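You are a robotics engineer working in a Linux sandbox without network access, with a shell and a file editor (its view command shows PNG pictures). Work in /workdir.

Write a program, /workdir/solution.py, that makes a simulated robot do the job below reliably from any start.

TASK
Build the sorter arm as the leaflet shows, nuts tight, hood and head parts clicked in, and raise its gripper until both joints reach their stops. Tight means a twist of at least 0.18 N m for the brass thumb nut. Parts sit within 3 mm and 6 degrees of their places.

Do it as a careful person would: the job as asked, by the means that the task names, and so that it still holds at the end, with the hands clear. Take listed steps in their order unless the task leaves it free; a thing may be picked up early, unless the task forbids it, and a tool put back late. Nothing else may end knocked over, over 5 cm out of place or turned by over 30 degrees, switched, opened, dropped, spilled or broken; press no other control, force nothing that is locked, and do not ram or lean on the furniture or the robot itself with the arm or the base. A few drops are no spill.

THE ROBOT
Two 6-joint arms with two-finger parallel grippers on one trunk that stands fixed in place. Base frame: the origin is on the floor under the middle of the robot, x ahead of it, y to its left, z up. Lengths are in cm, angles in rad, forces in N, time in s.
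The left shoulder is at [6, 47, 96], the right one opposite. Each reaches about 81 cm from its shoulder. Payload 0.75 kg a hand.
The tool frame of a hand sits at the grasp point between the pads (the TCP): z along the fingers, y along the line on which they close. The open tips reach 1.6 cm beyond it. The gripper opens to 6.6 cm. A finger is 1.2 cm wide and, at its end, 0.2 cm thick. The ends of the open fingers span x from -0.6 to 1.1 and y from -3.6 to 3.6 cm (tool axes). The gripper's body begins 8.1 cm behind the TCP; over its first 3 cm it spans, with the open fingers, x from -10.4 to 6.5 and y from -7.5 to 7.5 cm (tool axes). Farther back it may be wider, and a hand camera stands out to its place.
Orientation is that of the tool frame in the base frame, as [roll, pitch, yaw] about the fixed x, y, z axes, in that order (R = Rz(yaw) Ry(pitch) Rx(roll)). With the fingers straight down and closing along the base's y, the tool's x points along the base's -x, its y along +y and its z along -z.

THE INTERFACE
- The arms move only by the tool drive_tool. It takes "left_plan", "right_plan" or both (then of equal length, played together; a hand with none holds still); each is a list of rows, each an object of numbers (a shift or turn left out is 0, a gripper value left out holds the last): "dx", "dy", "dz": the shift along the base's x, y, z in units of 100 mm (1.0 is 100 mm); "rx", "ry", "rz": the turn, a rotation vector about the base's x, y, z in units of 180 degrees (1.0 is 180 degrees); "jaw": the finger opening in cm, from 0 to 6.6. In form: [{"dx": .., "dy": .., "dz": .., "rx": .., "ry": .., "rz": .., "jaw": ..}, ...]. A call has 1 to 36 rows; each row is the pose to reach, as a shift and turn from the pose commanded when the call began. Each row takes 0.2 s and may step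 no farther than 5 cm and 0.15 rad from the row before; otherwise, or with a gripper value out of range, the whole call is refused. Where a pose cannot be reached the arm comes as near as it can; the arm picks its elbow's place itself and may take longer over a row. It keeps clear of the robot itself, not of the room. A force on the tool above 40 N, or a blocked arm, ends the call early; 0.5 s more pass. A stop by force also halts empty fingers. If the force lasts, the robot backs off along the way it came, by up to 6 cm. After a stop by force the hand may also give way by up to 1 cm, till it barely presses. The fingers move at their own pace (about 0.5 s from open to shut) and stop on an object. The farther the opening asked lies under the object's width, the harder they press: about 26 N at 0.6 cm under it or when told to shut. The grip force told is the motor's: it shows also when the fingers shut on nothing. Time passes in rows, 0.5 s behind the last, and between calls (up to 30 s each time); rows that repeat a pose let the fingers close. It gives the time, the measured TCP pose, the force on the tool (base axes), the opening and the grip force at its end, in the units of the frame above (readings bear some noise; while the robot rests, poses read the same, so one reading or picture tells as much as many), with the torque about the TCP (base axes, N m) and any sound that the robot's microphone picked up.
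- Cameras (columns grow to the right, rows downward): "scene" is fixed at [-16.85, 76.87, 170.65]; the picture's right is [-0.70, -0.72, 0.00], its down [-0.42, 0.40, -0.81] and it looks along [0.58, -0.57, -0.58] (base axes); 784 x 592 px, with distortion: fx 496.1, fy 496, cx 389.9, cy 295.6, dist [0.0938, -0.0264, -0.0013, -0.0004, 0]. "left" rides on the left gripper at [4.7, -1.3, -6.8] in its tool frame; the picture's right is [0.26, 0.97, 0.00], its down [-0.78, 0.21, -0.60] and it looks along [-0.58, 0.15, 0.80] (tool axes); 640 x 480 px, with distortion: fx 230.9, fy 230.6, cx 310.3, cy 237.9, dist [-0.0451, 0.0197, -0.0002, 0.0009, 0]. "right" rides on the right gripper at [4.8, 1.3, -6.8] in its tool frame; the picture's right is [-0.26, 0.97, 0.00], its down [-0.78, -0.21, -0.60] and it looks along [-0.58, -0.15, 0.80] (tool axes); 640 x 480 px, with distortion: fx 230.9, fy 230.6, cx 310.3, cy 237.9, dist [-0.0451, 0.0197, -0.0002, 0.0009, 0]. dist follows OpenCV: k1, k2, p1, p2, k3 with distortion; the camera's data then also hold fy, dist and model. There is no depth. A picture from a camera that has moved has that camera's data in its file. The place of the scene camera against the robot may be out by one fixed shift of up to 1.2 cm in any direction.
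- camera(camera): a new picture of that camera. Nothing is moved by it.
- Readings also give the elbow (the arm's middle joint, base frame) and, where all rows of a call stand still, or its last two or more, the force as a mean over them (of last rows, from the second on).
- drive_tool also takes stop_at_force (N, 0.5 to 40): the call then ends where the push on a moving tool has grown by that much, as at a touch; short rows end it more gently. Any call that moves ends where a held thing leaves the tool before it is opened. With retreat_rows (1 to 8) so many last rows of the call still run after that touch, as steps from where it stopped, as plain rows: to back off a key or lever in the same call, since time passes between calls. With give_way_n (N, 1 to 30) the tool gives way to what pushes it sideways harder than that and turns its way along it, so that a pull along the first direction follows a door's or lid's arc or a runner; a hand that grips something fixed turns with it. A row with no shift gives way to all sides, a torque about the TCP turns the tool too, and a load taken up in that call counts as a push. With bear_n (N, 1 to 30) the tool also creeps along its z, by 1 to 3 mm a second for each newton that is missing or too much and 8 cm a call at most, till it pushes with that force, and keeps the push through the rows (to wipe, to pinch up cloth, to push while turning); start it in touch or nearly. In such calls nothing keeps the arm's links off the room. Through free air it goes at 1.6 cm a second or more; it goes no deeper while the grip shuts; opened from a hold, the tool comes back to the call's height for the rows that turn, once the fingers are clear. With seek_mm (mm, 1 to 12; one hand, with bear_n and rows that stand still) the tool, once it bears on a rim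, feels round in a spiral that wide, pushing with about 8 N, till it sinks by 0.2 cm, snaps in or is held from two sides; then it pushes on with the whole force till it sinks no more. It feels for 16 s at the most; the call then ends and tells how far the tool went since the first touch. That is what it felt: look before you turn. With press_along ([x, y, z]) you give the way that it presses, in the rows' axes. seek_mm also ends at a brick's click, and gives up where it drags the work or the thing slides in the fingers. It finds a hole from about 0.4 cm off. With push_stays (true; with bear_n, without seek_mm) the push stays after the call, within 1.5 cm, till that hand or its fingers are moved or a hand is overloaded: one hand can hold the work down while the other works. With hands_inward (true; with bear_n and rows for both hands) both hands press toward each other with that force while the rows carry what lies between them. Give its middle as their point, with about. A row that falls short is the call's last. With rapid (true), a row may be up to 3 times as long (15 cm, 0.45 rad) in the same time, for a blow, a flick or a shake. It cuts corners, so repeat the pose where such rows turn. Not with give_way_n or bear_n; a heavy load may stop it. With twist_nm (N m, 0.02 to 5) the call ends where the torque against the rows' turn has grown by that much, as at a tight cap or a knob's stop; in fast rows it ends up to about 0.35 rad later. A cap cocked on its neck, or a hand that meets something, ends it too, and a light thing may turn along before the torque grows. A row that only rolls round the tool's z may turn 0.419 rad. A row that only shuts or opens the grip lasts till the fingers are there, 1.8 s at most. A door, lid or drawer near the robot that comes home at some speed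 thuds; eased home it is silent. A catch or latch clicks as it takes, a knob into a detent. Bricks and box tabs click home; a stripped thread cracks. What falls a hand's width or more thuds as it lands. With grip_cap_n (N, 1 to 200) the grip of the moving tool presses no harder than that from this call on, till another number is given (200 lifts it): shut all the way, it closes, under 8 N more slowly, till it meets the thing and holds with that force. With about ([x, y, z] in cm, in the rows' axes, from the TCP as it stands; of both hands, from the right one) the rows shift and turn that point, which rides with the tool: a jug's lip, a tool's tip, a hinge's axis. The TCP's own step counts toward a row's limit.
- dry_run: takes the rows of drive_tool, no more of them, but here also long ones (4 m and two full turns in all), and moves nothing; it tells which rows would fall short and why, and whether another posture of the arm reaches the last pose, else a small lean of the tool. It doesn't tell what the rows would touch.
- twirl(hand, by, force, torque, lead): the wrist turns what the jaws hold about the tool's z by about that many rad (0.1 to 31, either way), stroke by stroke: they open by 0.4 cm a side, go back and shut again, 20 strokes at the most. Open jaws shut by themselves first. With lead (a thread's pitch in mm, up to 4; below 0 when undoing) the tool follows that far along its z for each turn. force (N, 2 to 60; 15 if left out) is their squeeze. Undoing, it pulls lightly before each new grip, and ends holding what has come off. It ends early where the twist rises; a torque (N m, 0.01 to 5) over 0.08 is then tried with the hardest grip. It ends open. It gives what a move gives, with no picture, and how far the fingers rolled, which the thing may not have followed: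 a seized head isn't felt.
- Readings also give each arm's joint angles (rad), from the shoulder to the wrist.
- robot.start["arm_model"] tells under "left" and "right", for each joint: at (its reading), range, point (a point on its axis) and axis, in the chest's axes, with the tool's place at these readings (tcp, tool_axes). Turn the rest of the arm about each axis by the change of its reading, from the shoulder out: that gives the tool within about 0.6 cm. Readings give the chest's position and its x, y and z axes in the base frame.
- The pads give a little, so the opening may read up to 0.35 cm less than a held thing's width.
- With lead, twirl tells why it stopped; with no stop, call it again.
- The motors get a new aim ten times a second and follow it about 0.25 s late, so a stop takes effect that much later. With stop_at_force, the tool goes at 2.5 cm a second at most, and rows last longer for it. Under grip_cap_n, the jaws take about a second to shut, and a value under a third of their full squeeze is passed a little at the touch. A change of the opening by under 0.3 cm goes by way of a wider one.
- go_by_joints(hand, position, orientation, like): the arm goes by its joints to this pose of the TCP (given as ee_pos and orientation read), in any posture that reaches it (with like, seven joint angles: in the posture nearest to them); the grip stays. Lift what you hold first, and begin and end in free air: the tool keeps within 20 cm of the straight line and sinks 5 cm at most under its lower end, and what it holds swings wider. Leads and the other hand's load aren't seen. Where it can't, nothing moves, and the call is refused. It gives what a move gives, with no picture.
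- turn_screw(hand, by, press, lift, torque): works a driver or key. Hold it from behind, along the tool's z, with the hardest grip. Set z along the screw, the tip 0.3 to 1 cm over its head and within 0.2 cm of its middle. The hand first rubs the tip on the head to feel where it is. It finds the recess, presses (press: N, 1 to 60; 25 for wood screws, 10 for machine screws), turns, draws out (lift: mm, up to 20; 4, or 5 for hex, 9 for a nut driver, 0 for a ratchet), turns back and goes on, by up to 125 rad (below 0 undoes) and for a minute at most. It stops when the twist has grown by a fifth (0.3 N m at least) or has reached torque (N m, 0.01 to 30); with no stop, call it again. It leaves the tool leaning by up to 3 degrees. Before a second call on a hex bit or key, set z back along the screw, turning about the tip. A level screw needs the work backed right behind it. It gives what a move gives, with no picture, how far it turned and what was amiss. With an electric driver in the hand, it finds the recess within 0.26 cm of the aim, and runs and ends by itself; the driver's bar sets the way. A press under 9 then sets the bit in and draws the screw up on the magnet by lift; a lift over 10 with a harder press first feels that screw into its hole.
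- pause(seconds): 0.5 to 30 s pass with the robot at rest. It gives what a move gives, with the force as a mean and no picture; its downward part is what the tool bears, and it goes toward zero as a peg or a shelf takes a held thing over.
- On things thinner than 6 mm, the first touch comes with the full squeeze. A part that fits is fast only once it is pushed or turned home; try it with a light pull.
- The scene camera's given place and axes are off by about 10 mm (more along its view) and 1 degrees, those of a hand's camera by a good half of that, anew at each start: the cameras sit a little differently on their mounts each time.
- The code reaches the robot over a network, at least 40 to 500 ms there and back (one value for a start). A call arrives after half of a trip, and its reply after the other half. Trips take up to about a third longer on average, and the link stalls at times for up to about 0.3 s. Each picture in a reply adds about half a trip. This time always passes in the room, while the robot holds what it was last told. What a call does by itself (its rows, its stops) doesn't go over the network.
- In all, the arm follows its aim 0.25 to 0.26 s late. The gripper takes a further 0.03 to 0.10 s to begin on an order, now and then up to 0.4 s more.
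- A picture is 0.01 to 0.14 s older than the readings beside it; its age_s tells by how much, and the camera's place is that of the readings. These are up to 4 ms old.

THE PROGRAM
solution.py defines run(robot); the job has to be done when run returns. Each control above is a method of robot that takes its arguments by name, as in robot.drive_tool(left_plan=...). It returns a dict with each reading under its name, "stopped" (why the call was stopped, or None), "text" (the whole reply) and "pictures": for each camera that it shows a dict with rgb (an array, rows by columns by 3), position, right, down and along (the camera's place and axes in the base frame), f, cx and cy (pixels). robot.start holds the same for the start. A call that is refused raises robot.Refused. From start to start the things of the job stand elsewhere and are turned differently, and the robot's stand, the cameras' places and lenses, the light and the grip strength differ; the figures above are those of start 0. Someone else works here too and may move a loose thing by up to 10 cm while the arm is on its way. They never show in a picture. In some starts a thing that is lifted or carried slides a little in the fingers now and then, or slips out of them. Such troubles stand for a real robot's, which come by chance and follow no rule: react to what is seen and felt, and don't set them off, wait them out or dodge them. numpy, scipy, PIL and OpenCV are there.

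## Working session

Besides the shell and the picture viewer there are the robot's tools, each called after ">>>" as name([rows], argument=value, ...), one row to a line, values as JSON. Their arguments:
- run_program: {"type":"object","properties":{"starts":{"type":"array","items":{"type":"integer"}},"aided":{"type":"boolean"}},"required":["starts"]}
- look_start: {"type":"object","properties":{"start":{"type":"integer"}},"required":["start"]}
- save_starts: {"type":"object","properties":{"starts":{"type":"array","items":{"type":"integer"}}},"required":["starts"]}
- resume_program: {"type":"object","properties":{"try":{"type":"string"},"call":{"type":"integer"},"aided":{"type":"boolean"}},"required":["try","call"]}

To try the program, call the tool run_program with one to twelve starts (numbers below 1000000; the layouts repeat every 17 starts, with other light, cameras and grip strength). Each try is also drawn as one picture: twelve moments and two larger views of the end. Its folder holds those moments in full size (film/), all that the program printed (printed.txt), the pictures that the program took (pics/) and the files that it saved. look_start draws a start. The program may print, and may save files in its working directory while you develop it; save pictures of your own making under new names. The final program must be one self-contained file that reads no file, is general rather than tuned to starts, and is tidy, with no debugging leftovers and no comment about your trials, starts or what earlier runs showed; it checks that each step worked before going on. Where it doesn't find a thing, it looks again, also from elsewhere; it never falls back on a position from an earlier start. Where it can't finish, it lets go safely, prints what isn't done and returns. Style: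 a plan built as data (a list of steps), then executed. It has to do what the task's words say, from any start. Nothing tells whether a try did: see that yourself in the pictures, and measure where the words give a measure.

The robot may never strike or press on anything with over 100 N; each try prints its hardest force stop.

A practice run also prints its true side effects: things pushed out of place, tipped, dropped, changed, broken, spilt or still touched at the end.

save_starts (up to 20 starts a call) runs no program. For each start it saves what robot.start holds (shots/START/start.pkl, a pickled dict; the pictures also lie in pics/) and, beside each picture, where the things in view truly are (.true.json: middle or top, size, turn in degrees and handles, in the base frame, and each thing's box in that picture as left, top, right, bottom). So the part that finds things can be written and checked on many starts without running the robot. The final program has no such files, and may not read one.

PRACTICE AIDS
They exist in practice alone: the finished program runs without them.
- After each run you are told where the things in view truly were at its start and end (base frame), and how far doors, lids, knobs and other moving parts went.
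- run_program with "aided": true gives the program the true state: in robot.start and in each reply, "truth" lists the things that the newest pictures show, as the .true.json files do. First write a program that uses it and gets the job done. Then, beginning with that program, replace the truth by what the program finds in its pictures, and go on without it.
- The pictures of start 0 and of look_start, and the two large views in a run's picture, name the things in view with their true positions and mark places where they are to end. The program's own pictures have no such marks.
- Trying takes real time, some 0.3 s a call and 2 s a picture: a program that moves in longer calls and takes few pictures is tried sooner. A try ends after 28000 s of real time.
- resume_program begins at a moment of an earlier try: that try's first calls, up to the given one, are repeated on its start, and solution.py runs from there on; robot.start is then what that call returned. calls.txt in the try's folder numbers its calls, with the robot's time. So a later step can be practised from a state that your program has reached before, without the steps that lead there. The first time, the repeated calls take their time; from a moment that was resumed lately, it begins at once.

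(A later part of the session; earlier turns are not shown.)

View /workdir/v/a.png

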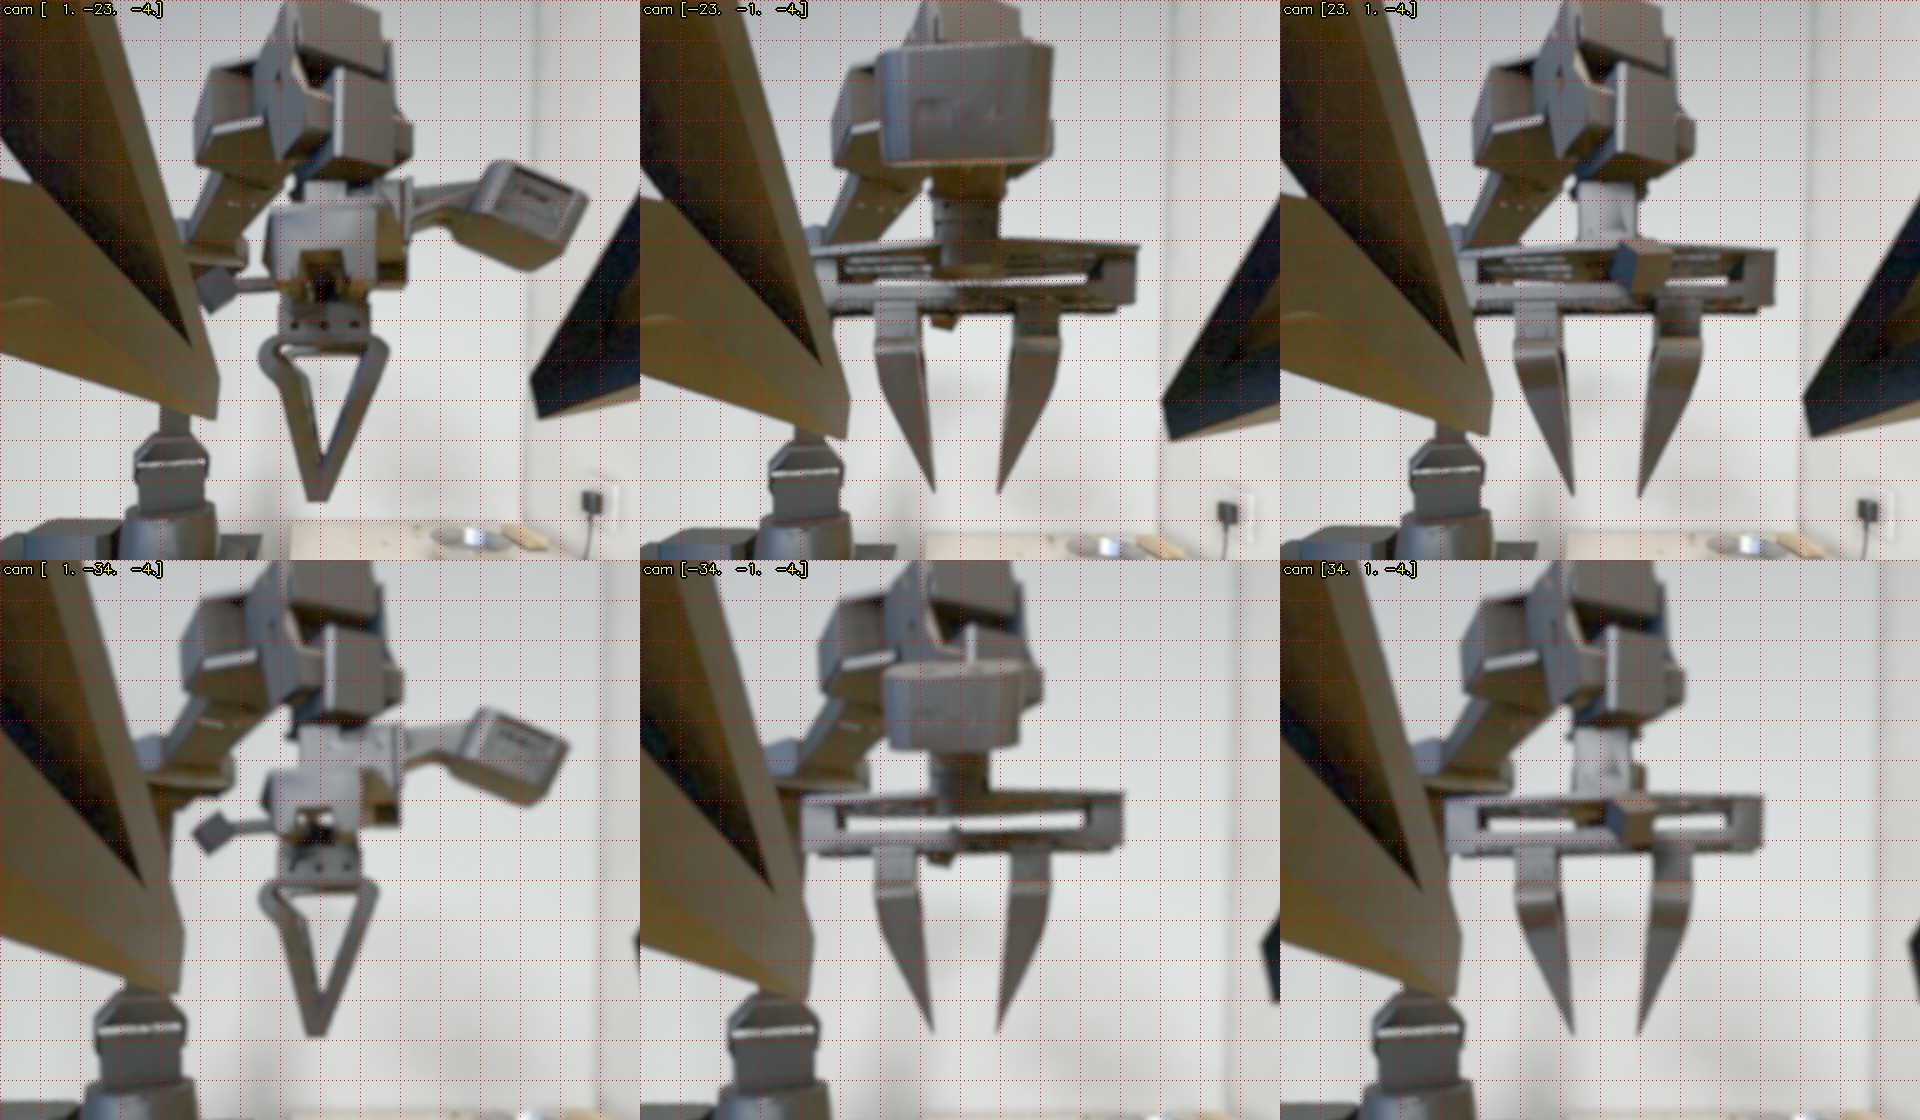

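```bash
cd /workdir && ls -la . src dev runs && cat src/a_kin.py src/b_solid.py
```

```text
.:
total 48
drwxr-xr-x  9 agent agent 4096 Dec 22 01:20 .
drwxr-xr-x 22 root  root  4096 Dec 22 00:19 ..
drwxr-xr-x  2 agent agent 4096 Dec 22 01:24 dev
drwxr-xr-x  2 agent agent 4096 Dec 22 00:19 pics
drwxr-xr-x 11 agent agent 4096 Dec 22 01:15 runs
drwxr-xr-x 19 agent agent 4096 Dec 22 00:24 shots
-rw-r--r--  1 agent agent 7697 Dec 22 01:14 solution.py
drwxr-xr-x  2 agent agent 4096 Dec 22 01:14 src
drwxr-xr-x  3 agent agent 4096 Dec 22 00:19 start0
drwxr-xr-x  2 agent agent 4096 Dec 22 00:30 v

dev:
total 192
drwxr-xr-x 2 agent agent 4096 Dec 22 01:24 .
drwxr-xr-x 9 agent agent 4096 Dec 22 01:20 ..
-rw-r--r-- 1 agent agent 1489 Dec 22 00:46 an1.py
-rw-r--r-- 1 agent agent  682 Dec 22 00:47 an2.py
-rw-r--r-- 1 agent agent 1031 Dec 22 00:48 an3.py
-rw-r--r-- 1 agent agent  780 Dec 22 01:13 an4.py
-rw-r--r-- 1 agent agent 1918 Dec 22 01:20 an5.py
-rw-r--r-- 1 agent agent  842 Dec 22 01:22 an6.py
-rw-r--r-- 1 agent agent 5298 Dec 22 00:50 ba0.py
-rw-r--r-- 1 agent agent 5327 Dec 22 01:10 basefit.pkl
-rw-r--r-- 1 agent agent 5259 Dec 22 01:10 basefit2.pkl
-rw-r--r-- 1 agent agent  733 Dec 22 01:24 body1.py
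-rw-r--r-- 1 agent agent 3482 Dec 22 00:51 cams005.pkl
-rw-r--r-- 1 agent agent 1121 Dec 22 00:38 crops.py
-rw-r--r-- 1 agent agent  498 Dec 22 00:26 e1.py
-rw-r--r-- 1 agent agent  771 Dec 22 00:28 e2.py
-rw-r--r-- 1 agent agent  975 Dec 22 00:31 e3.py
-rw-r--r-- 1 agent agent  889 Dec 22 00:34 e4.py
-rw-r--r-- 1 agent agent 1676 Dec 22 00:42 e5.py
-rw-r--r-- 1 agent agent  822 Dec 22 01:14 e6.py
-rw-r--r-- 1 agent agent 1059 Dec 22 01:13 err1.py
-rw-r--r-- 1 agent agent 1440 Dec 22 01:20 err2.py
-rw-r--r-- 1 agent agent  443 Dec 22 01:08 fing0.py
-rw-r--r-- 1 agent agent 3362 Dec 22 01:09 fing1.py
-rw-r--r-- 1 agent agent  729 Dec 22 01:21 fing2.py
-rw-r--r-- 1 agent agent 3805 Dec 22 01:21 fing3.py
-rw-r--r-- 1 agent agent  854 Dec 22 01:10 fitbase.py
-rw-r--r-- 1 agent agent 1664 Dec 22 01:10 fitbase2.py
-rw-r--r-- 1 agent agent 1777 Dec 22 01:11 fitparts.py
-rw-r--r-- 1 agent agent 1250 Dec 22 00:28 geo.py
-rw-r--r-- 1 agent agent  694 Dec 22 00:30 leaf.py
-rw-r--r-- 1 agent agent 4773 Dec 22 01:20 lib.py
-rw-r--r-- 1 agent agent  839 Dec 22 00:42 log.py
-rw-r--r-- 1 agent agent 3865 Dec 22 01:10 models0.py
-rw-r--r-- 1 agent agent 3903 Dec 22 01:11 models1.py
-rw-r--r-- 1 agent agent  457 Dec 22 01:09 mount16.pkl
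-rw-r--r-- 1 agent agent  308 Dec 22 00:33 pk.py
-rw-r--r-- 1 agent agent 1576 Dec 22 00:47 plot.py
-rw-r--r-- 1 agent agent  381 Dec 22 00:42 rd.py
-rw-r--r-- 1 agent agent  773 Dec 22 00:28 sheet.py
-rw-r--r-- 1 agent agent 1674 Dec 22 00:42 xl2.py
-rw-r--r-- 1 agent agent 2858 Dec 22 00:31 xlib.py
-rw-r--r-- 1 agent agent  490 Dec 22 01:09 z1.py
-rw-r--r-- 1 agent agent  848 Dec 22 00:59 zoom.py

runs:
total 44
drwxr-xr-x 11 agent agent 4096 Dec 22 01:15 .
drwxr-xr-x  9 agent agent 4096 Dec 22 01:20 ..
drwxr-xr-x  3 agent agent 4096 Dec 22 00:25 002_start1
drwxr-xr-x  4 agent agent 4096 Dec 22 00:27 003_start0
drwxr-xr-x  4 agent agent 4096 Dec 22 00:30 004_start16
drwxr-xr-x  4 agent agent 4096 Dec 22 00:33 005_start16
drwxr-xr-x  4 agent agent 4096 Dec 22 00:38 006_start16
drwxr-xr-x  4 agent agent 4096 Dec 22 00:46 007_start16
drwxr-xr-x  4 agent agent 4096 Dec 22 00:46 007_start4
drwxr-xr-x  4 agent agent 4096 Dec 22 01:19 008_start16
drwxr-xr-x  4 agent agent 4096 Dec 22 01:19 008_start4

src:
total 44
drwxr-xr-x 2 agent agent  4096 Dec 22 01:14 .
drwxr-xr-x 9 agent agent  4096 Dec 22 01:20 ..
-rw-r--r-- 1 agent agent  4362 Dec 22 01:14 a_kin.py
-rw-r--r-- 1 agent agent  6677 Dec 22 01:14 b_solid.py
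-rw-r--r-- 1 agent agent  6533 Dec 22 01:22 c_models.py
-rw-r--r-- 1 agent agent 10932 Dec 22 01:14 d_vision.py
import functools
import math

import cv2
import numpy as np
from scipy.spatial.transform import Rotation

DEG = math.pi / 180


# ---------------------------------------------------------------- rigid motions

def rot(vector):
    """Rotation matrix of a rotation vector."""
    return cv2.Rodrigues(np.asarray(vector, float).reshape(3, 1).copy())[0]


def rotvec(matrix):
    return Rotation.from_matrix(matrix[:3, :3]).as_rotvec()


def rot_x(a):
    c, s = math.cos(a), math.sin(a)
    return np.array([[1, 0, 0], [0, c, -s], [0, s, c]])


def rot_y(a):
    c, s = math.cos(a), math.sin(a)
    return np.array([[c, 0, s], [0, 1, 0], [-s, 0, c]])


def rot_z(a):
    c, s = math.cos(a), math.sin(a)
    return np.array([[c, -s, 0], [s, c, 0], [0, 0, 1]])


def pose(place=(0, 0, 0), axes=None):
    result = np.eye(4)
    result[:3, 3] = place
    if axes is not None:
        result[:3, :3] = axes
    return result


def inv(frame):
    return pose(-frame[:3, :3].T @ frame[:3, 3], frame[:3, :3].T)


def apply(frame, points):
    return np.asarray(points, float) @ frame[:3, :3].T + frame[:3, 3]


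def shifted(frame, by):
    return pose(frame[:3, 3] + by, frame[:3, :3])


def nudged(frame, step):
    """The frame shifted by step[:3] and turned about its own origin by step[3:] (outer axes)."""
    return pose(frame[:3, 3] + step[:3], rot(step[3:]) @ frame[:3, :3])


def difference(frame, reference):
    """The step that nudges reference into frame."""
    return np.r_[frame[:3, 3] - reference[:3, 3], rotvec(frame[:3, :3] @ reference[:3, :3].T)]


def yaw_of(frame):
    return math.atan2(frame[1, 0], frame[0, 0])


def norm(vector):
    return float(np.linalg.norm(vector))


def unit(vectors):
    vectors = np.asarray(vectors, float)
    return vectors / np.maximum(np.linalg.norm(vectors, axis=-1, keepdims=True), 1e-12)


# ---------------------------------------------------------------- arm kinematics

UPPER_ARM, ELBOW_SKEW, FOREARM, HAND = 30.594, 0.1974, 30.0, 20.0
JOINT_LOW = np.array([-3.05, -1.81, 0.04, -3.05, -1.83, -3.05])
JOINT_HIGH = np.array([3.05, 1.22, 3.10, 3.05, 2.19, 3.05])


class Chain:
    """Waist, shoulder, elbow and a three-joint wrist; the left arm mirrors the right one."""

    def __init__(self, shoulder, sign):
        self.shoulder = np.array(shoulder, float)
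        self.sign = sign

    def links(self, q):
        """Tool pose, and a point on each joint's axis and that axis."""
        s = self.sign
        waist = rot_z(s * q[0])
        elbow = self.shoulder + UPPER_ARM * waist @ rot_y(q[1] + ELBOW_SKEW)[:, 2]
        forearm = waist @ rot_y(q[1] + q[2]) @ rot_z(s * q[3])
        wrist = elbow + FOREARM * forearm[:, 2]
        hand = forearm @ rot_y(q[4]) @ rot_z(s * q[5])
        points = np.array([self.shoulder, self.shoulder, elbow, wrist, wrist, wrist])
        axes = np.array([s * waist[:, 2], waist[:, 1], waist[:, 1], s * forearm[:, 2], forearm[:, 1], s * hand[:, 2]])
        return pose(wrist + HAND * hand[:, 2], hand), points, axes

    def forward(self, q):
        return self.links(q)[0]

    def jacobian(self, q):
        tool, points, axes = self.links(q)
        return np.c_[np.cross(axes, tool[:3, 3] - points), axes].T

    def stretch(self, tool):
        """Distance from the shoulder to the wrist."""
        return norm(tool[:3, 3] - HAND * tool[:3, 2] - self.shoulder)

    def inverse(self, tool, near=None):
        """Joint angles with the elbow up and the wrist bent forward; out of reach the arm points at the place."""
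        x, y, z = tool[:3, 3] - HAND * tool[:3, 2] - self.shoulder
        span = min(math.sqrt(x * x + y * y + z * z), UPPER_ARM + FOREARM - 1e-6)
        bend = math.acos(max(-1.0, (span ** 2 - UPPER_ARM ** 2 - FOREARM ** 2) / (2 * UPPER_ARM * FOREARM)))
        lean = math.atan2(math.hypot(x, y), z) - math.atan2(FOREARM * math.sin(bend), UPPER_ARM + FOREARM * math.cos(bend))
        heading = math.atan2(y, x)
        m = (rot_z(heading) @ rot_y(lean + bend)).T @ tool[:3, :3]
        q = np.array([self.sign * heading, lean - ELBOW_SKEW, bend + ELBOW_SKEW, self.sign * math.atan2(m[1, 2], m[0, 2]),
                      math.acos(min(1.0, max(-1.0, m[2, 2]))), self.sign * math.atan2(m[2, 1], -m[2, 0])])
        if near is not None:
            q[[3, 5]] += 2 * math.pi * np.round((near - q)[[3, 5]] / (2 * math.pi))
        return q


# ---------------------------------------------------------------- solids made of convex pieces

NOTHING, PLAIN, METAL, WOOD, ORANGE, BRASS, BLACK, WHITE, BLUE, GREEN, YELLOW, RED, GLASS, FINGER, HOLE = range(15)


def rectangle(x, y, z):
    return np.array([(x[0], y[0], z), (x[1], y[0], z), (x[1], y[1], z), (x[0], y[1], z)], float)


def box(material, x, y, z):
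    """A piece is (material, one end's outline, the other end's outline, whether its sides are round).
    A single number for x or y is half the width about zero."""
    x, y = [(-a, a) if np.isscalar(a) else a for a in (x, y)]
    return material, rectangle(x, y, z[0]), rectangle(x, y, z[1]), False


def bevelled(material, x, y, height, bevel):
    def level(inset, z):
        a, b, c = x - inset, y - inset, bevel - 0.5 * inset
        return np.array([(a, b - c, z), (a - c, b, z), (c - a, b, z), (-a, b - c, z),
                         (-a, c - b, z), (c - a, -b, z), (a - c, -b, z), (a, c - b, z)])
    levels = level(bevel, 0), level(0, bevel), level(0, height - bevel), level(bevel, height)
    return [(material, low, high, False) for low, high in zip(levels, levels[1:])]


def slab(material, outline, axis, span):
    """A convex outline in the two other axes, drawn out along one axis."""
    return material, *[np.insert(np.array(outline, float), axis, level, axis=1) for level in span], False


def rod(material, start, end, radius, sides=16):
    start, end = np.array(start, float), np.array(end, float)
    along = unit(end - start)
    first = unit(np.cross(along, (0, 1, 0) if abs(along[1]) < 0.9 else (1, 0, 0)))
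    angles = np.arange(sides)[:, None] * 2 * math.pi / sides
    ring = (np.cos(angles) * first + np.sin(angles) * np.cross(along, first)) / math.cos(math.pi / sides) ** 0.67
    return material, start + radius * ring, end + radius * ring, True


def peg(material, x, y, z, radius, sides=16):
    return rod(material, (x, y, z[0]), (x, y, z[1]), radius, sides)


def moved(frame, pieces):
    return [(material, apply(frame, a), apply(frame, b), smooth) for material, a, b, smooth in pieces]


class Solid:
    def __init__(self, pieces):
        self.pieces = pieces
        corners, normals, anchors, edges, starts = [], [], [], [], []
        for index, (_, a, b, smooth) in enumerate(pieces):
            n, v, f = len(a), len(corners), len(normals)
            middle = (a.mean(0) + b.mean(0)) / 2
            sides = np.cross(np.roll(b, -1, 0) - a, b - np.roll(a, -1, 0))
            caps = [np.cross(e - e.mean(0), np.roll(e, -1, 0) - e.mean(0)).sum(0) for e in (a, b)]
            points = np.r_[a, a[:1], b[:1]]
            outward = unit(np.r_[sides, caps])
            outward *= np.sign(((points - middle) * outward).sum(1))[:, None]
            starts.append(f)
            corners += [*a, *b]
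            normals += list(outward)
            anchors += list(points)
            for i in range(n):
                j = (i + 1) % n
                edges += [(v + i, v + j, f + i, f + n, index, 0), (v + n + i, v + n + j, f + i, f + n + 1, index, 0),
                          (v + j, v + n + j, f + i, f + j, index, smooth)]
        self.corners, self.normals, self.edges = np.array(corners), np.array(normals), np.array(edges, int)
        self.offsets = (self.normals * anchors).sum(1)
        self.starts = np.array(starts)
        self.counts = np.diff(np.r_[self.starts, len(normals)])
        self.materials = np.array([p[0] for p in pieces])
        clouds = [np.r_[p[1], p[2]] for p in pieces]
        self.middles = np.array([(c.min(0) + c.max(0)) / 2 for c in clouds])
        self.radii = np.array([np.linalg.norm(c - m, axis=1).max() for c, m in zip(clouds, self.middles)])
        self.low, self.high = self.corners.min(0), self.corners.max(0)

    def planes(self, index):
        span = slice(self.starts[index], self.starts[index] + self.counts[index])
        return self.normals[span], self.offsets[span]

    def cast(self, origin, rays):
        """Distance along each unit ray to the first piece that it meets, and that piece (-1: none)."""
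        depth, piece = np.full(len(rays), np.inf), np.full(len(rays), -1)
        to = self.middles - origin
        along = rays @ to.T
        near = (to * to).sum(1) - along * np.abs(along) < self.radii ** 2
        for index in np.flatnonzero(near.any(0)):
            chosen = np.flatnonzero(near[:, index])
            normals, offsets = self.planes(index)
            rate = normals @ rays[chosen].T
            reach = (offsets - normals @ origin)[:, None] / np.where(rate == 0, 1e-12, rate)
            enter = np.where(rate < 0, reach, 0).max(0)
            hit = (enter < np.where(rate >= 0, reach, np.inf).min(0)) & (enter < depth[chosen])
            depth[chosen[hit]], piece[chosen[hit]] = enter[hit], index
        return depth, piece

    def distance(self, points, within=3.0):
        """How far each point lies outside the solid (a lower bound, at most within)."""
        result = np.full(len(points), float(within))
        close = np.flatnonzero(((points > self.low - within) & (points < self.high + within)).all(1))
        if len(close):
            points = points[close]
            square = (points ** 2).sum(1)[:, None] - 2 * points @ self.middles.T + (self.middles ** 2).sum(1)
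            near = square < (self.radii + within) ** 2
            for index in np.flatnonzero(near.any(0)):
                chosen = np.flatnonzero(near[:, index])
                normals, offsets = self.planes(index)
                gap = (normals @ points[chosen].T - offsets[:, None]).max(0)
                result[close[chosen]] = np.minimum(result[close[chosen]], gap)
        return result

    def outline_points(self, spacing):
        """Points along all edges, for clearance checks."""
        a, b = self.corners[self.edges[:, 0]], self.corners[self.edges[:, 1]]
        counts = np.ceil(np.linalg.norm(b - a, axis=1) / spacing).astype(int) + 1
        points = np.concatenate([np.linspace(p, q, n) for p, q, n in zip(a, b, counts)])
        return points[np.unique(np.round(points / (0.6 * spacing)), axis=0, return_index=True)[1]]


def cast_all(things, rays):
    """things: (solid, pose in the camera's frame). Gives depth, material and the number of the thing."""
    depth, material, which = np.full(len(rays), np.inf), np.zeros(len(rays), int), np.full(len(rays), -1)
    for number, (solid, frame) in enumerate(things):
        reach, piece = solid.cast(inv(frame)[:3, 3], rays @ frame[:3, :3])
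        nearer = reach < depth
        depth[nearer], material[nearer], which[nearer] = reach[nearer], solid.materials[piece[nearer]], number
    return depth, material, which
```

```bash
cd /workdir && cat src/c_models.py src/d_vision.py
```

```text
# ---------------------------------------------------------------- the hand, the kit's base and its parts

def finger_pieces():
    def wedge(outline, thickness):
        inner = np.array([(x, 0.1 * (TIP - z), z) for x, z in outline])
        return FINGER, inner, inner + [(0, thickness(z), 0) for _, z in outline], False
    return [wedge([(0.03, TIP), (1.03, TIP), (2.16, -3.9), (-2.41, -5.1)], lambda z: 0.165 + 0.318 * (TIP - z)),
            wedge([(1.9, -3.55), (2.69, -4.26), (2.93, -4.7), (2.93, -5.1), (2.64, -5.55), (2.08, -5.75), (-1.8, -5.8),
                   (-2.26, -5.55), (-2.41, -5.1)], lambda z: 1.87),
            box(FINGER, (-1.71, 2.08), (0.76, 2.6), (-8.1, -5.8))]


@functools.lru_cache(maxsize=64)
def fingers(gap):
    one = moved(pose((0, gap / 2, 0)), finger_pieces())
    return Solid(one + moved(pose(axes=np.diag([1, -1, 1])), one))


TIP, WIDE_OPEN = 1.6, 6.6
HAND_BODY = Solid([box(FINGER, (-3.5, 2.2), 7.6, (-11.5, -8.1)), box(FINGER, (3, 6.6), 2.8, (-11, -6.6)),
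                   slab(FINGER, [(-3.5, -9), (-10.4, -9.5), (-13, -13), (-11, -15.5), (-3.5, -14)], 1, (-3, 3)),
                   peg(FINGER, 0, 0, (-24, -11), 4.2, 8)])


def wall(axis, inner, outward, span, z, thickness=0.27):
    """A pocket's wall with its lead-in."""
    outer = inner + outward * thickness
    return slab(ORANGE, [(inner, z[0]), (outer, z[0]), (outer, z[1] - 0.08), (inner + outward * 0.255, z[1]), (inner, z[1] - 0.24)],
                axis, span)


def pocket(x, y, half_x, half_y, z):
    return [piece for s in (1, -1) for piece in (wall(1, x + s * half_x, s, (y - half_y - 0.27, y + half_y + 0.27), z),
                                                 wall(0, y + s * half_y, s, (x - half_x - 0.27, x + half_x + 0.27), z))]


# The base's frame: origin on the desk under the middle of its board, x toward the head, z up.
BOARD_TOP, DECK_TOP, POST_TOP, HEAD_TOP = 1.5, 6.7, 9.25, 9.2
TURRET_X, ARM_Y, POST_X, POST_Y, PAD_X, FRONT_Y = -8.75, 1.0, 5.25, 5.82, 2.29, -6.0
SHOULDER_PIVOT, ELBOW_PIVOT = np.array([TURRET_X, ARM_Y, 10.8]), np.array([1.3, ARM_Y, 19.2])


def base_pieces():
    x, y = TURRET_X, ARM_Y
    pieces = [box(WOOD, 18.25, 9, (0, BOARD_TOP)), box(WOOD, (12, 13.9), (y - 1, y + 1), (BOARD_TOP, HEAD_TOP - 0.4)),
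              box(METAL, (x - 4.4, x + 4.4), (y - 4.66, y + 4.66), (DECK_TOP - 0.4, DECK_TOP)),
              peg(PLAIN, x, y, (BOARD_TOP, DECK_TOP - 0.4), 4.0),
              box(ORANGE, (PAD_X - 3.31, PAD_X + 3.31), (FRONT_Y - 2.11, FRONT_Y + 2.11), (BOARD_TOP, 1.9)),
              *pocket(-15.35, 0, 1.09, 2.1, (BOARD_TOP, 3.4)), *pocket(11.76, FRONT_Y, 3.53, 1.77, (BOARD_TOP, 2.31))]
    for s in (1, -1):
        pieces += [box(METAL, (x - 6.02, x + 6.02), (y + s * 4.66, y + s * 7.82), (DECK_TOP - 0.4, DECK_TOP)),
                   wall(0, y + s * 7.49, s, (x - 2.57, x + 2.57), (DECK_TOP, 7.43), 0.32),
                   slab(PLAIN, [(x - 2.7, DECK_TOP), (x + 2.7, DECK_TOP), (x + 2, 11.5), (x + 1, 12.6), (x, 12.85), (x - 1, 12.6),
                                (x - 2, 11.5)], 1, (y + s * 1.9, y + s * 2.25)),
                   peg(BRASS, PAD_X + s * 2.5, FRONT_Y + s * 1.2, (1.9, 2.4), 0.34, 10),
                   peg(BRASS, PAD_X + s * 2.5, FRONT_Y + s * 1.2, (2.4, 2.87), 0.17, 10)]
        for u, top in ((-1, 10.5), (1, 10.1)):
            pieces += [wall(1, x + u * 2.57, u, (y + s * near, y + s * far), (DECK_TOP, 7.92), 0.49)
                       for near, far in ((4.24, 7.52), (3.02, 3.71))]
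            pieces += [peg(METAL, x + u * POST_X, y + s * POST_Y, (DECK_TOP, POST_TOP), 0.6),
                       peg(METAL, x + u * POST_X, y + s * POST_Y, (POST_TOP, top), 0.29, 10)]
    return pieces


def upper_arm_pieces():
    outline = [(TURRET_X - 1.6, 10.6), (TURRET_X + 1, 9.5), (2.5, 18.1), (2.9, 19.5), (1.9, 20.7), (0.3, 20.4), (TURRET_X - 1.1, 12)]
    return [slab(PLAIN, outline, 1, (ARM_Y + s * 1.4, ARM_Y + s * 1.85)) for s in (1, -1)]


def forearm_pieces():
    pieces = [rod(PLAIN, (0.5, ARM_Y, 20.4), (8.2, ARM_Y, 9.8), 1.2),
              box(METAL, (6.9, 18.05), (ARM_Y - 1.9, ARM_Y + 1.9), (HEAD_TOP - 0.4, HEAD_TOP))]
    pieces += [box(PLAIN, (7.2, 8.9), (ARM_Y + s * 1.2, ARM_Y + s * 1.5), (HEAD_TOP, 11.1)) for s in (1, -1)]
    for x, half_x, half_y in ((10.6, 0.78, 1.53), (13.21, 0.73, 1.34), (16.23, 1.33, 1.63)):
        pieces += pocket(x, ARM_Y, half_x, half_y, (HEAD_TOP, 9.88))
    return pieces


BASE = Solid(base_pieces() + upper_arm_pieces() + forearm_pieces())


# A part's frame: origin under the middle of its body, z up, x and y as the base's when it is in place.
def banded_servo(x, y, band, levels, ears, label):
    return [box(material, x, y, z) for material, z in zip((BLACK, band, BLACK), zip(levels, levels[1:]))] + [
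        box(BLACK, *ears), box(METAL, x + 0.01, *label)]


def claw_pieces():
    outlines = ([(1.3, 0.63), (1.3, 1.35), (3.6, 2.09), (3.6, 1.41)], [(5.75, 0.42), (5.75, 0.77), (3.6, 2.09), (3.6, 1.41)])
    return [box(BLACK, 1.27, 1.54, (0, 2.1))] + [
        slab(METAL, np.array(outline) * (1, s), 2, (1.0, 1.7)) for outline in outlines for s in (1, -1)]


SHAPES = {
    'battery': bevelled(BLUE, 3.5, 1.68, 2.0, 0.14) + [box(WHITE, 2.63, 1.23, (1.9, 2.01))],
    'turret servo': banded_servo(0.99, 2.0, RED, (0, 0.9, 2.56, 3.65), (0.84, 2.7, (2.78, 3.03)), (1.44, (1.0, 2.3))) + [
        peg(WHITE, 0, 1.0, (4.1, 4.6), 1.15), peg(WHITE, 0, 1.0, (4.6, 6.0), 0.72)],
    'large servo': [box(BLACK, 2.49, 2.19, (0, 2.5)), box(BLACK, 3.3, (1.13, 1.41), (0.22, 2.28)),
                    box(WHITE, 1.8, (-0.91, 0.6), (2.4, 2.51)), rod(METAL, (1.27, 2.6, 1.25), (1.27, 2.98, 1.25), 1.0)],
    'strap': [box(ORANGE, 6.2, 0.89, (0, 0.6))] + [peg(HOLE, s * POST_X, 0, (0.5, 0.605), 0.37, 10) for s in (1, -1)],
    'thumb nut': [peg(BRASS, 0, 0, (0.25, 1.4), 1.3, 24), peg(HOLE, 0, 0, (1.3, 1.405), 0.35, 10)],
    'servo board': [box(GREEN, 3.0, 1.79, (0, 0.16)), box(METAL, 0.9, 0.79, (0.16, 1.6)),
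                    box(BLUE, (-2.81, -1.91), (0.02, 1.61), (0.16, 1.03)), box(BLACK, (1.41, 2.78), (-1.6, -0.96), (0.16, 0.9))] + [
        peg(HOLE, s * 2.5, s * 1.19, (0.06, 0.165), 0.23, 8) for s in (1, -1)],
    'hood': [box(GLASS, 3.6, 2.4, (0, 3.0))],
    'wrist servo': banded_servo(0.75, 1.48, BLUE, (0, 0.66, 1.97, 2.65), (0.61, 1.8, (2.02, 2.22)), (1.07, (0.75, 1.76))) + [
        peg(WHITE, 0, 0.74, (2.95, 3.2), 0.65)],
    'wrist camera': [box(YELLOW, 0.68, 1.28, (0, 4.38)), rod(BLACK, (0.68, 0, 3.4), (1.22, 0, 3.4), 0.66)],
    'claw': claw_pieces(),
}


# ---------------------------------------------------------------- pictures and model fitting

def ramp(value, zero, one):
    return np.clip((value - zero) / (one - zero), 0, 1)


# How much a colour looks like a material, from warm = log(R/G), sunny = log(G/B) and light (1: the desk's brightness).
LOOKS = {
    ORANGE: lambda warm, sunny, light: ramp(warm, 0.15, 0.75) * ramp(sunny, 0.15, 0.55),
    BRASS: lambda warm, sunny, light: ramp(sunny, 0.70, 1.35) * ramp(warm, 0.60, 0.42) * ramp(warm, -0.45, -0.20),
    YELLOW: lambda warm, sunny, light: ramp(sunny, 0.55, 1.20) * ramp(warm, 0.50, 0.32) * ramp(warm, -0.45, -0.20),
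    RED: lambda warm, sunny, light: ramp(warm, 0.35, 0.80) * ramp(sunny, 0.90, 0.50),
    BLUE: lambda warm, sunny, light: ramp(sunny, -0.30, -0.65) * ramp(warm, 0.0, -0.20),
    GREEN: lambda warm, sunny, light: ramp(warm, -0.25, -0.65) * ramp(sunny, -0.15, 0.15),
    BLACK: lambda warm, sunny, light: ramp(np.log(light + 0.03), -0.45, -2.2) * ramp(np.hypot(warm, sunny), 1.05, 0.7),
    WHITE: lambda warm, sunny, light: ramp(light, 0.40, 0.65) * ramp(np.hypot(warm, sunny), 0.45, 0.25),
    GLASS: lambda warm, sunny, light: ramp(warm, -0.03, -0.10) * ramp(light, 0.2, 0.3) * ramp(np.hypot(warm, sunny), 0.75, 0.55),
}


class Picture:
    """Geometry works in the camera's frame and in ideal picture coordinates (x/z, y/z)."""

    def __init__(self, data, tint):
        self.rgb = cv2.GaussianBlur(data['rgb'].astype(np.float32), (0, 0), 0.6)
        self.focal = float(data['f'])
        self.matrix = np.array([[data['f'], 0, data['cx']], [0, data.get('fy', data['f']), data['cy']], [0, 0, 1.0]])
        self.distortion = np.array(data.get('dist', np.zeros(5)), float)
        self.size = np.array(self.rgb.shape[1::-1])
        red, green, blue = np.moveaxis(np.log(self.rgb + 8), 2, 0)
        bright = self.rgb.max(2)
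        self.colours = red - green - tint[0], green - blue - tint[1], bright / np.percentile(bright[::4, ::4], 85)
        self.maps = {}

    def looks(self, material):
        if material not in self.maps:
            self.maps[material] = LOOKS[material](*self.colours).astype(np.float32)
        return self.maps[material]

    def pixels(self, ideal):
        x, y = ideal[..., 0], ideal[..., 1]
        k1, k2, p1, p2, k3 = self.distortion
        r2 = np.minimum(x * x + y * y, 5.0)
        gain = 1 + r2 * (k1 + r2 * (k2 + r2 * k3))
        x, y = x * gain + 2 * p1 * x * y + p2 * (r2 + 2 * x * x), y * gain + p1 * (r2 + 2 * y * y) + 2 * p2 * x * y
        return np.stack([x * self.matrix[0, 0] + self.matrix[0, 2], y * self.matrix[1, 1] + self.matrix[1, 2]], -1)

    def rays(self, pixels):
        ideal = cv2.undistortPoints(np.asarray(pixels, float).reshape(-1, 1, 2), self.matrix, self.distortion)
        return rays_of(ideal.reshape(-1, 2))

    def shows(self, points, margin=4):
        at = self.pixels(ideal_of(points))
        return (points[:, 2] > 1) & ((at >= margin) & (at <= self.size - 1 - margin)).all(1)


def ideal_of(points):
    return points[:, :2] / np.maximum(points[:, 2:], 1e-3)


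def rays_of(ideal):
    return unit(np.c_[ideal, np.ones(len(ideal))])


def sample(image, pixels):
    pixels = pixels.astype(np.float32)
    return cv2.remap(image, pixels[..., 0], pixels[..., 1], cv2.INTER_LINEAR, borderMode=cv2.BORDER_REPLICATE)


class Outline:
    """Points on the visible edges of a posed solid, with the material on either side of each."""

    def __init__(self, picture, solid, frame, others=(), spacing=3.0):
        edges = solid.edges
        a, b = solid.corners[edges[:, 0]], solid.corners[edges[:, 1]]
        eye = inv(frame)[:3, 3]
        first, second = [((eye - a) * solid.normals[edges[:, k]]).sum(1) > 0 for k in (2, 3)]
        a, b = apply(frame, a), apply(frame, b)
        usable = np.where(edges[:, 5] > 0, first != second, first | second)
        counts = np.linalg.norm(ideal_of(a) - ideal_of(b), axis=1) * picture.focal / spacing
        counts = np.minimum(counts + (np.arange(len(counts)) * 0.618) % 1, 90).astype(int) * usable
        edge = np.repeat(np.arange(len(edges)), counts)
        share = (np.arange(len(edge)) - (np.cumsum(counts) - counts)[edge] + 0.5) / counts[edge]
        points = a[edge] + (b - a)[edge] * share[:, None]
        side = unit(np.cross(points, (b - a)[edge]))
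        outward = (solid.normals[edges[edge, 2]] + solid.normals[edges[edge, 3]]) @ frame[:3, :3].T
        side *= np.where((side * outward).sum(1) < 0, -1, 1)[:, None]
        keep = np.flatnonzero(picture.shows(points))
        ideal, normal = ideal_of(points[keep]), unit(side[keep, :2])
        step = normal * 1.3 / picture.focal
        depth, material, which = (v.reshape(3, -1) for v in cast_all(
            [(solid, frame), *others], rays_of(np.r_[ideal, ideal - step, ideal + step])))
        limit = np.linalg.norm(points[keep], axis=1) - 0.08
        covered = ((which[1:] > 0) & (depth[1:] < limit - 0.3)).any(0) | (material[1:] == FINGER).any(0) & (solid.materials[0] != FINGER)
        good = (depth[0] > limit) & ~covered & (material[1] != material[2])
        keep = keep[good]
        self.edge, self.share, self.normal = edge[keep], share[keep], normal[good]
        self.points = apply(inv(frame), points[keep])
        self.inner, self.outer = (np.where(m == FINGER, BLACK, m) for m in material[1:, good])
        self.telling = np.isin(self.inner, list(LOOKS)).astype(int) + np.isin(self.outer, list(LOOKS))

    def contrast(self, picture, pixels):
        """Inner material's look minus outer material's look at rows of pixels, a row for each point."""
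        result = np.zeros(pixels.shape[:2], np.float32)
        for material in set(self.inner) | set(self.outer):
            if material in LOOKS:
                sign = (self.inner == material).astype(int) - (self.outer == material)
                rows = np.flatnonzero(sign)
                if len(rows):
                    result[rows] += sign[rows, None] * sample(picture.looks(material), pixels[rows])
        return result / np.maximum(self.telling, 1)[:, None]

    def measure(self, picture, frame, reach):
        """Offset (px) along each normal of the edge in the picture, and how good a match that edge is."""
        ideal = ideal_of(apply(frame, self.points))
        steps = np.arange(-reach - 2, reach + 3)
        pixels = picture.pixels(ideal[:, None] + self.normal[:, None] * steps[:, None] / picture.focal)
        colour = sample(picture.rgb, pixels)
        slope = np.linalg.norm(colour[:, 2:] - colour[:, :-2], axis=2)
        before, here, after = slope[:, :-2], slope[:, 1:-1], slope[:, 2:]
        contrast = self.contrast(picture, pixels)
        match = np.clip(1.5 * (contrast[:, :-4] - contrast[:, 4:]), 0, 1)
        match[self.telling == 0] = 0.25 if reach <= 3 else 0
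        quality = match * ramp(here / (colour[:, 2:-2].max(2) + 60), 0.03, 0.11) * ((here >= before) & (here > after))
        best = (quality * np.exp(-0.7 * (steps[2:-2] / reach) ** 2)).argmax(1)
        rows = np.arange(len(best))
        before, here, after = before[rows, best], here[rows, best], after[rows, best]
        fraction = np.clip(0.5 * (after - before) / np.maximum(2 * here - before - after, 1e-3), -0.5, 0.5)
        return best - reach + fraction, quality[rows, best]

    def best_shift(self, picture, frame, reach, step=2):
        """The shift in the picture (px) at which the materials match best, and the mean match there."""
        axis = np.arange(-reach, reach + 1, step)
        shifts = np.stack(np.meshgrid(axis, axis), -1).reshape(-1, 2)
        ideal = ideal_of(apply(frame, self.points))
        sides = [self.contrast(picture, picture.pixels(ideal + self.normal * k / picture.focal)[:, None] + shifts) for k in (-2, 2)]
        score = (sides[0] - sides[1]).sum(0) / max(np.count_nonzero(self.telling), 1)
        best = (score * (1 - 0.1 * (shifts ** 2).sum(1) / reach ** 2)).argmax()
        return shifts[best], float(score[best])


class Fit:
    """Fits a solid's pose in the camera's frame. The pose may leave the guess by a step (shift, turn) taken
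    in the frame hinge, with the given standard deviations."""

    def __init__(self, picture, solid, guess, hinge, spread, others=(), search=0, reaches=(6, 4, 3, 2), spacing=3.0):
        self.guess, self.hinge, self.step = guess, hinge, np.zeros(6)
        self.prior = np.diag(1 / np.array(spread, float) ** 2)
        self.frame, self.information = guess, self.prior
        self.count = self.found = self.score = 0
        if search:
            outline = Outline(picture, solid, guess, others, 1.5 * spacing)
            if np.count_nonzero(outline.telling) < 8:
                return
            shift, _ = outline.best_shift(picture, guess, search, 2 if search <= 24 else 3)
            self.solve(picture, outline, outline.normal @ shift, 0.2 * (outline.telling > 0), 20.0)
        for reach in reaches:
            self.outline = outline = Outline(picture, solid, self.frame, others, spacing)
            if len(outline.points) < 6:
                return
            offset, quality = outline.measure(picture, self.frame, reach)
            self.agree = (np.abs(self.solve(picture, outline, offset, quality, 0.3 * reach)) < 1.1) * ramp(quality, 0.05, 0.4)
        telling = outline.telling > 0
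        self.count, self.found = np.count_nonzero(telling), float(self.agree[telling].sum())
        self.score = self.found / max(self.count, 1)

    def solve(self, picture, outline, offset, weight, tolerance):
        target = (ideal_of(apply(self.frame, outline.points)) * outline.normal).sum(1) * picture.focal + offset
        axes = self.hinge[:3, :3]
        for turn in range(5):
            points = apply(self.frame, outline.points)
            along = (ideal_of(points) * outline.normal).sum(1)
            error = target - along * picture.focal
            rate = np.c_[outline.normal, -along] * (picture.focal / points[:, 2:])
            arm = points - apply(self.hinge, self.step[:3])
            slopes = np.c_[rate @ axes, np.cross(arm, rate) @ axes]
            weighted = slopes.T * (0.6 * weight / (1 + (error / (tolerance * max(1, 3 - turn))) ** 2) ** 2)
            self.information = weighted @ slopes + self.prior
            change = np.linalg.solve(self.information, weighted @ error - self.prior @ self.step)
            self.step = np.r_[self.step[:3] + change[:3], rotvec(rot(change[3:]) @ rot(self.step[3:]))]
            self.frame = self.hinge @ pose(self.step[:3], rot(self.step[3:])) @ inv(self.hinge) @ self.guess
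        return error - slopes @ change

    def doubt(self, point):
        """Standard deviation, along the hinge's axes, of a point given in the camera's frame."""
        arm = apply(inv(self.hinge), point) - self.step[:3]
        slopes = np.c_[np.eye(3), np.cross(np.eye(3), arm).T]
        return np.sqrt(np.diag(slopes @ np.linalg.inv(self.information) @ slopes.T))
```

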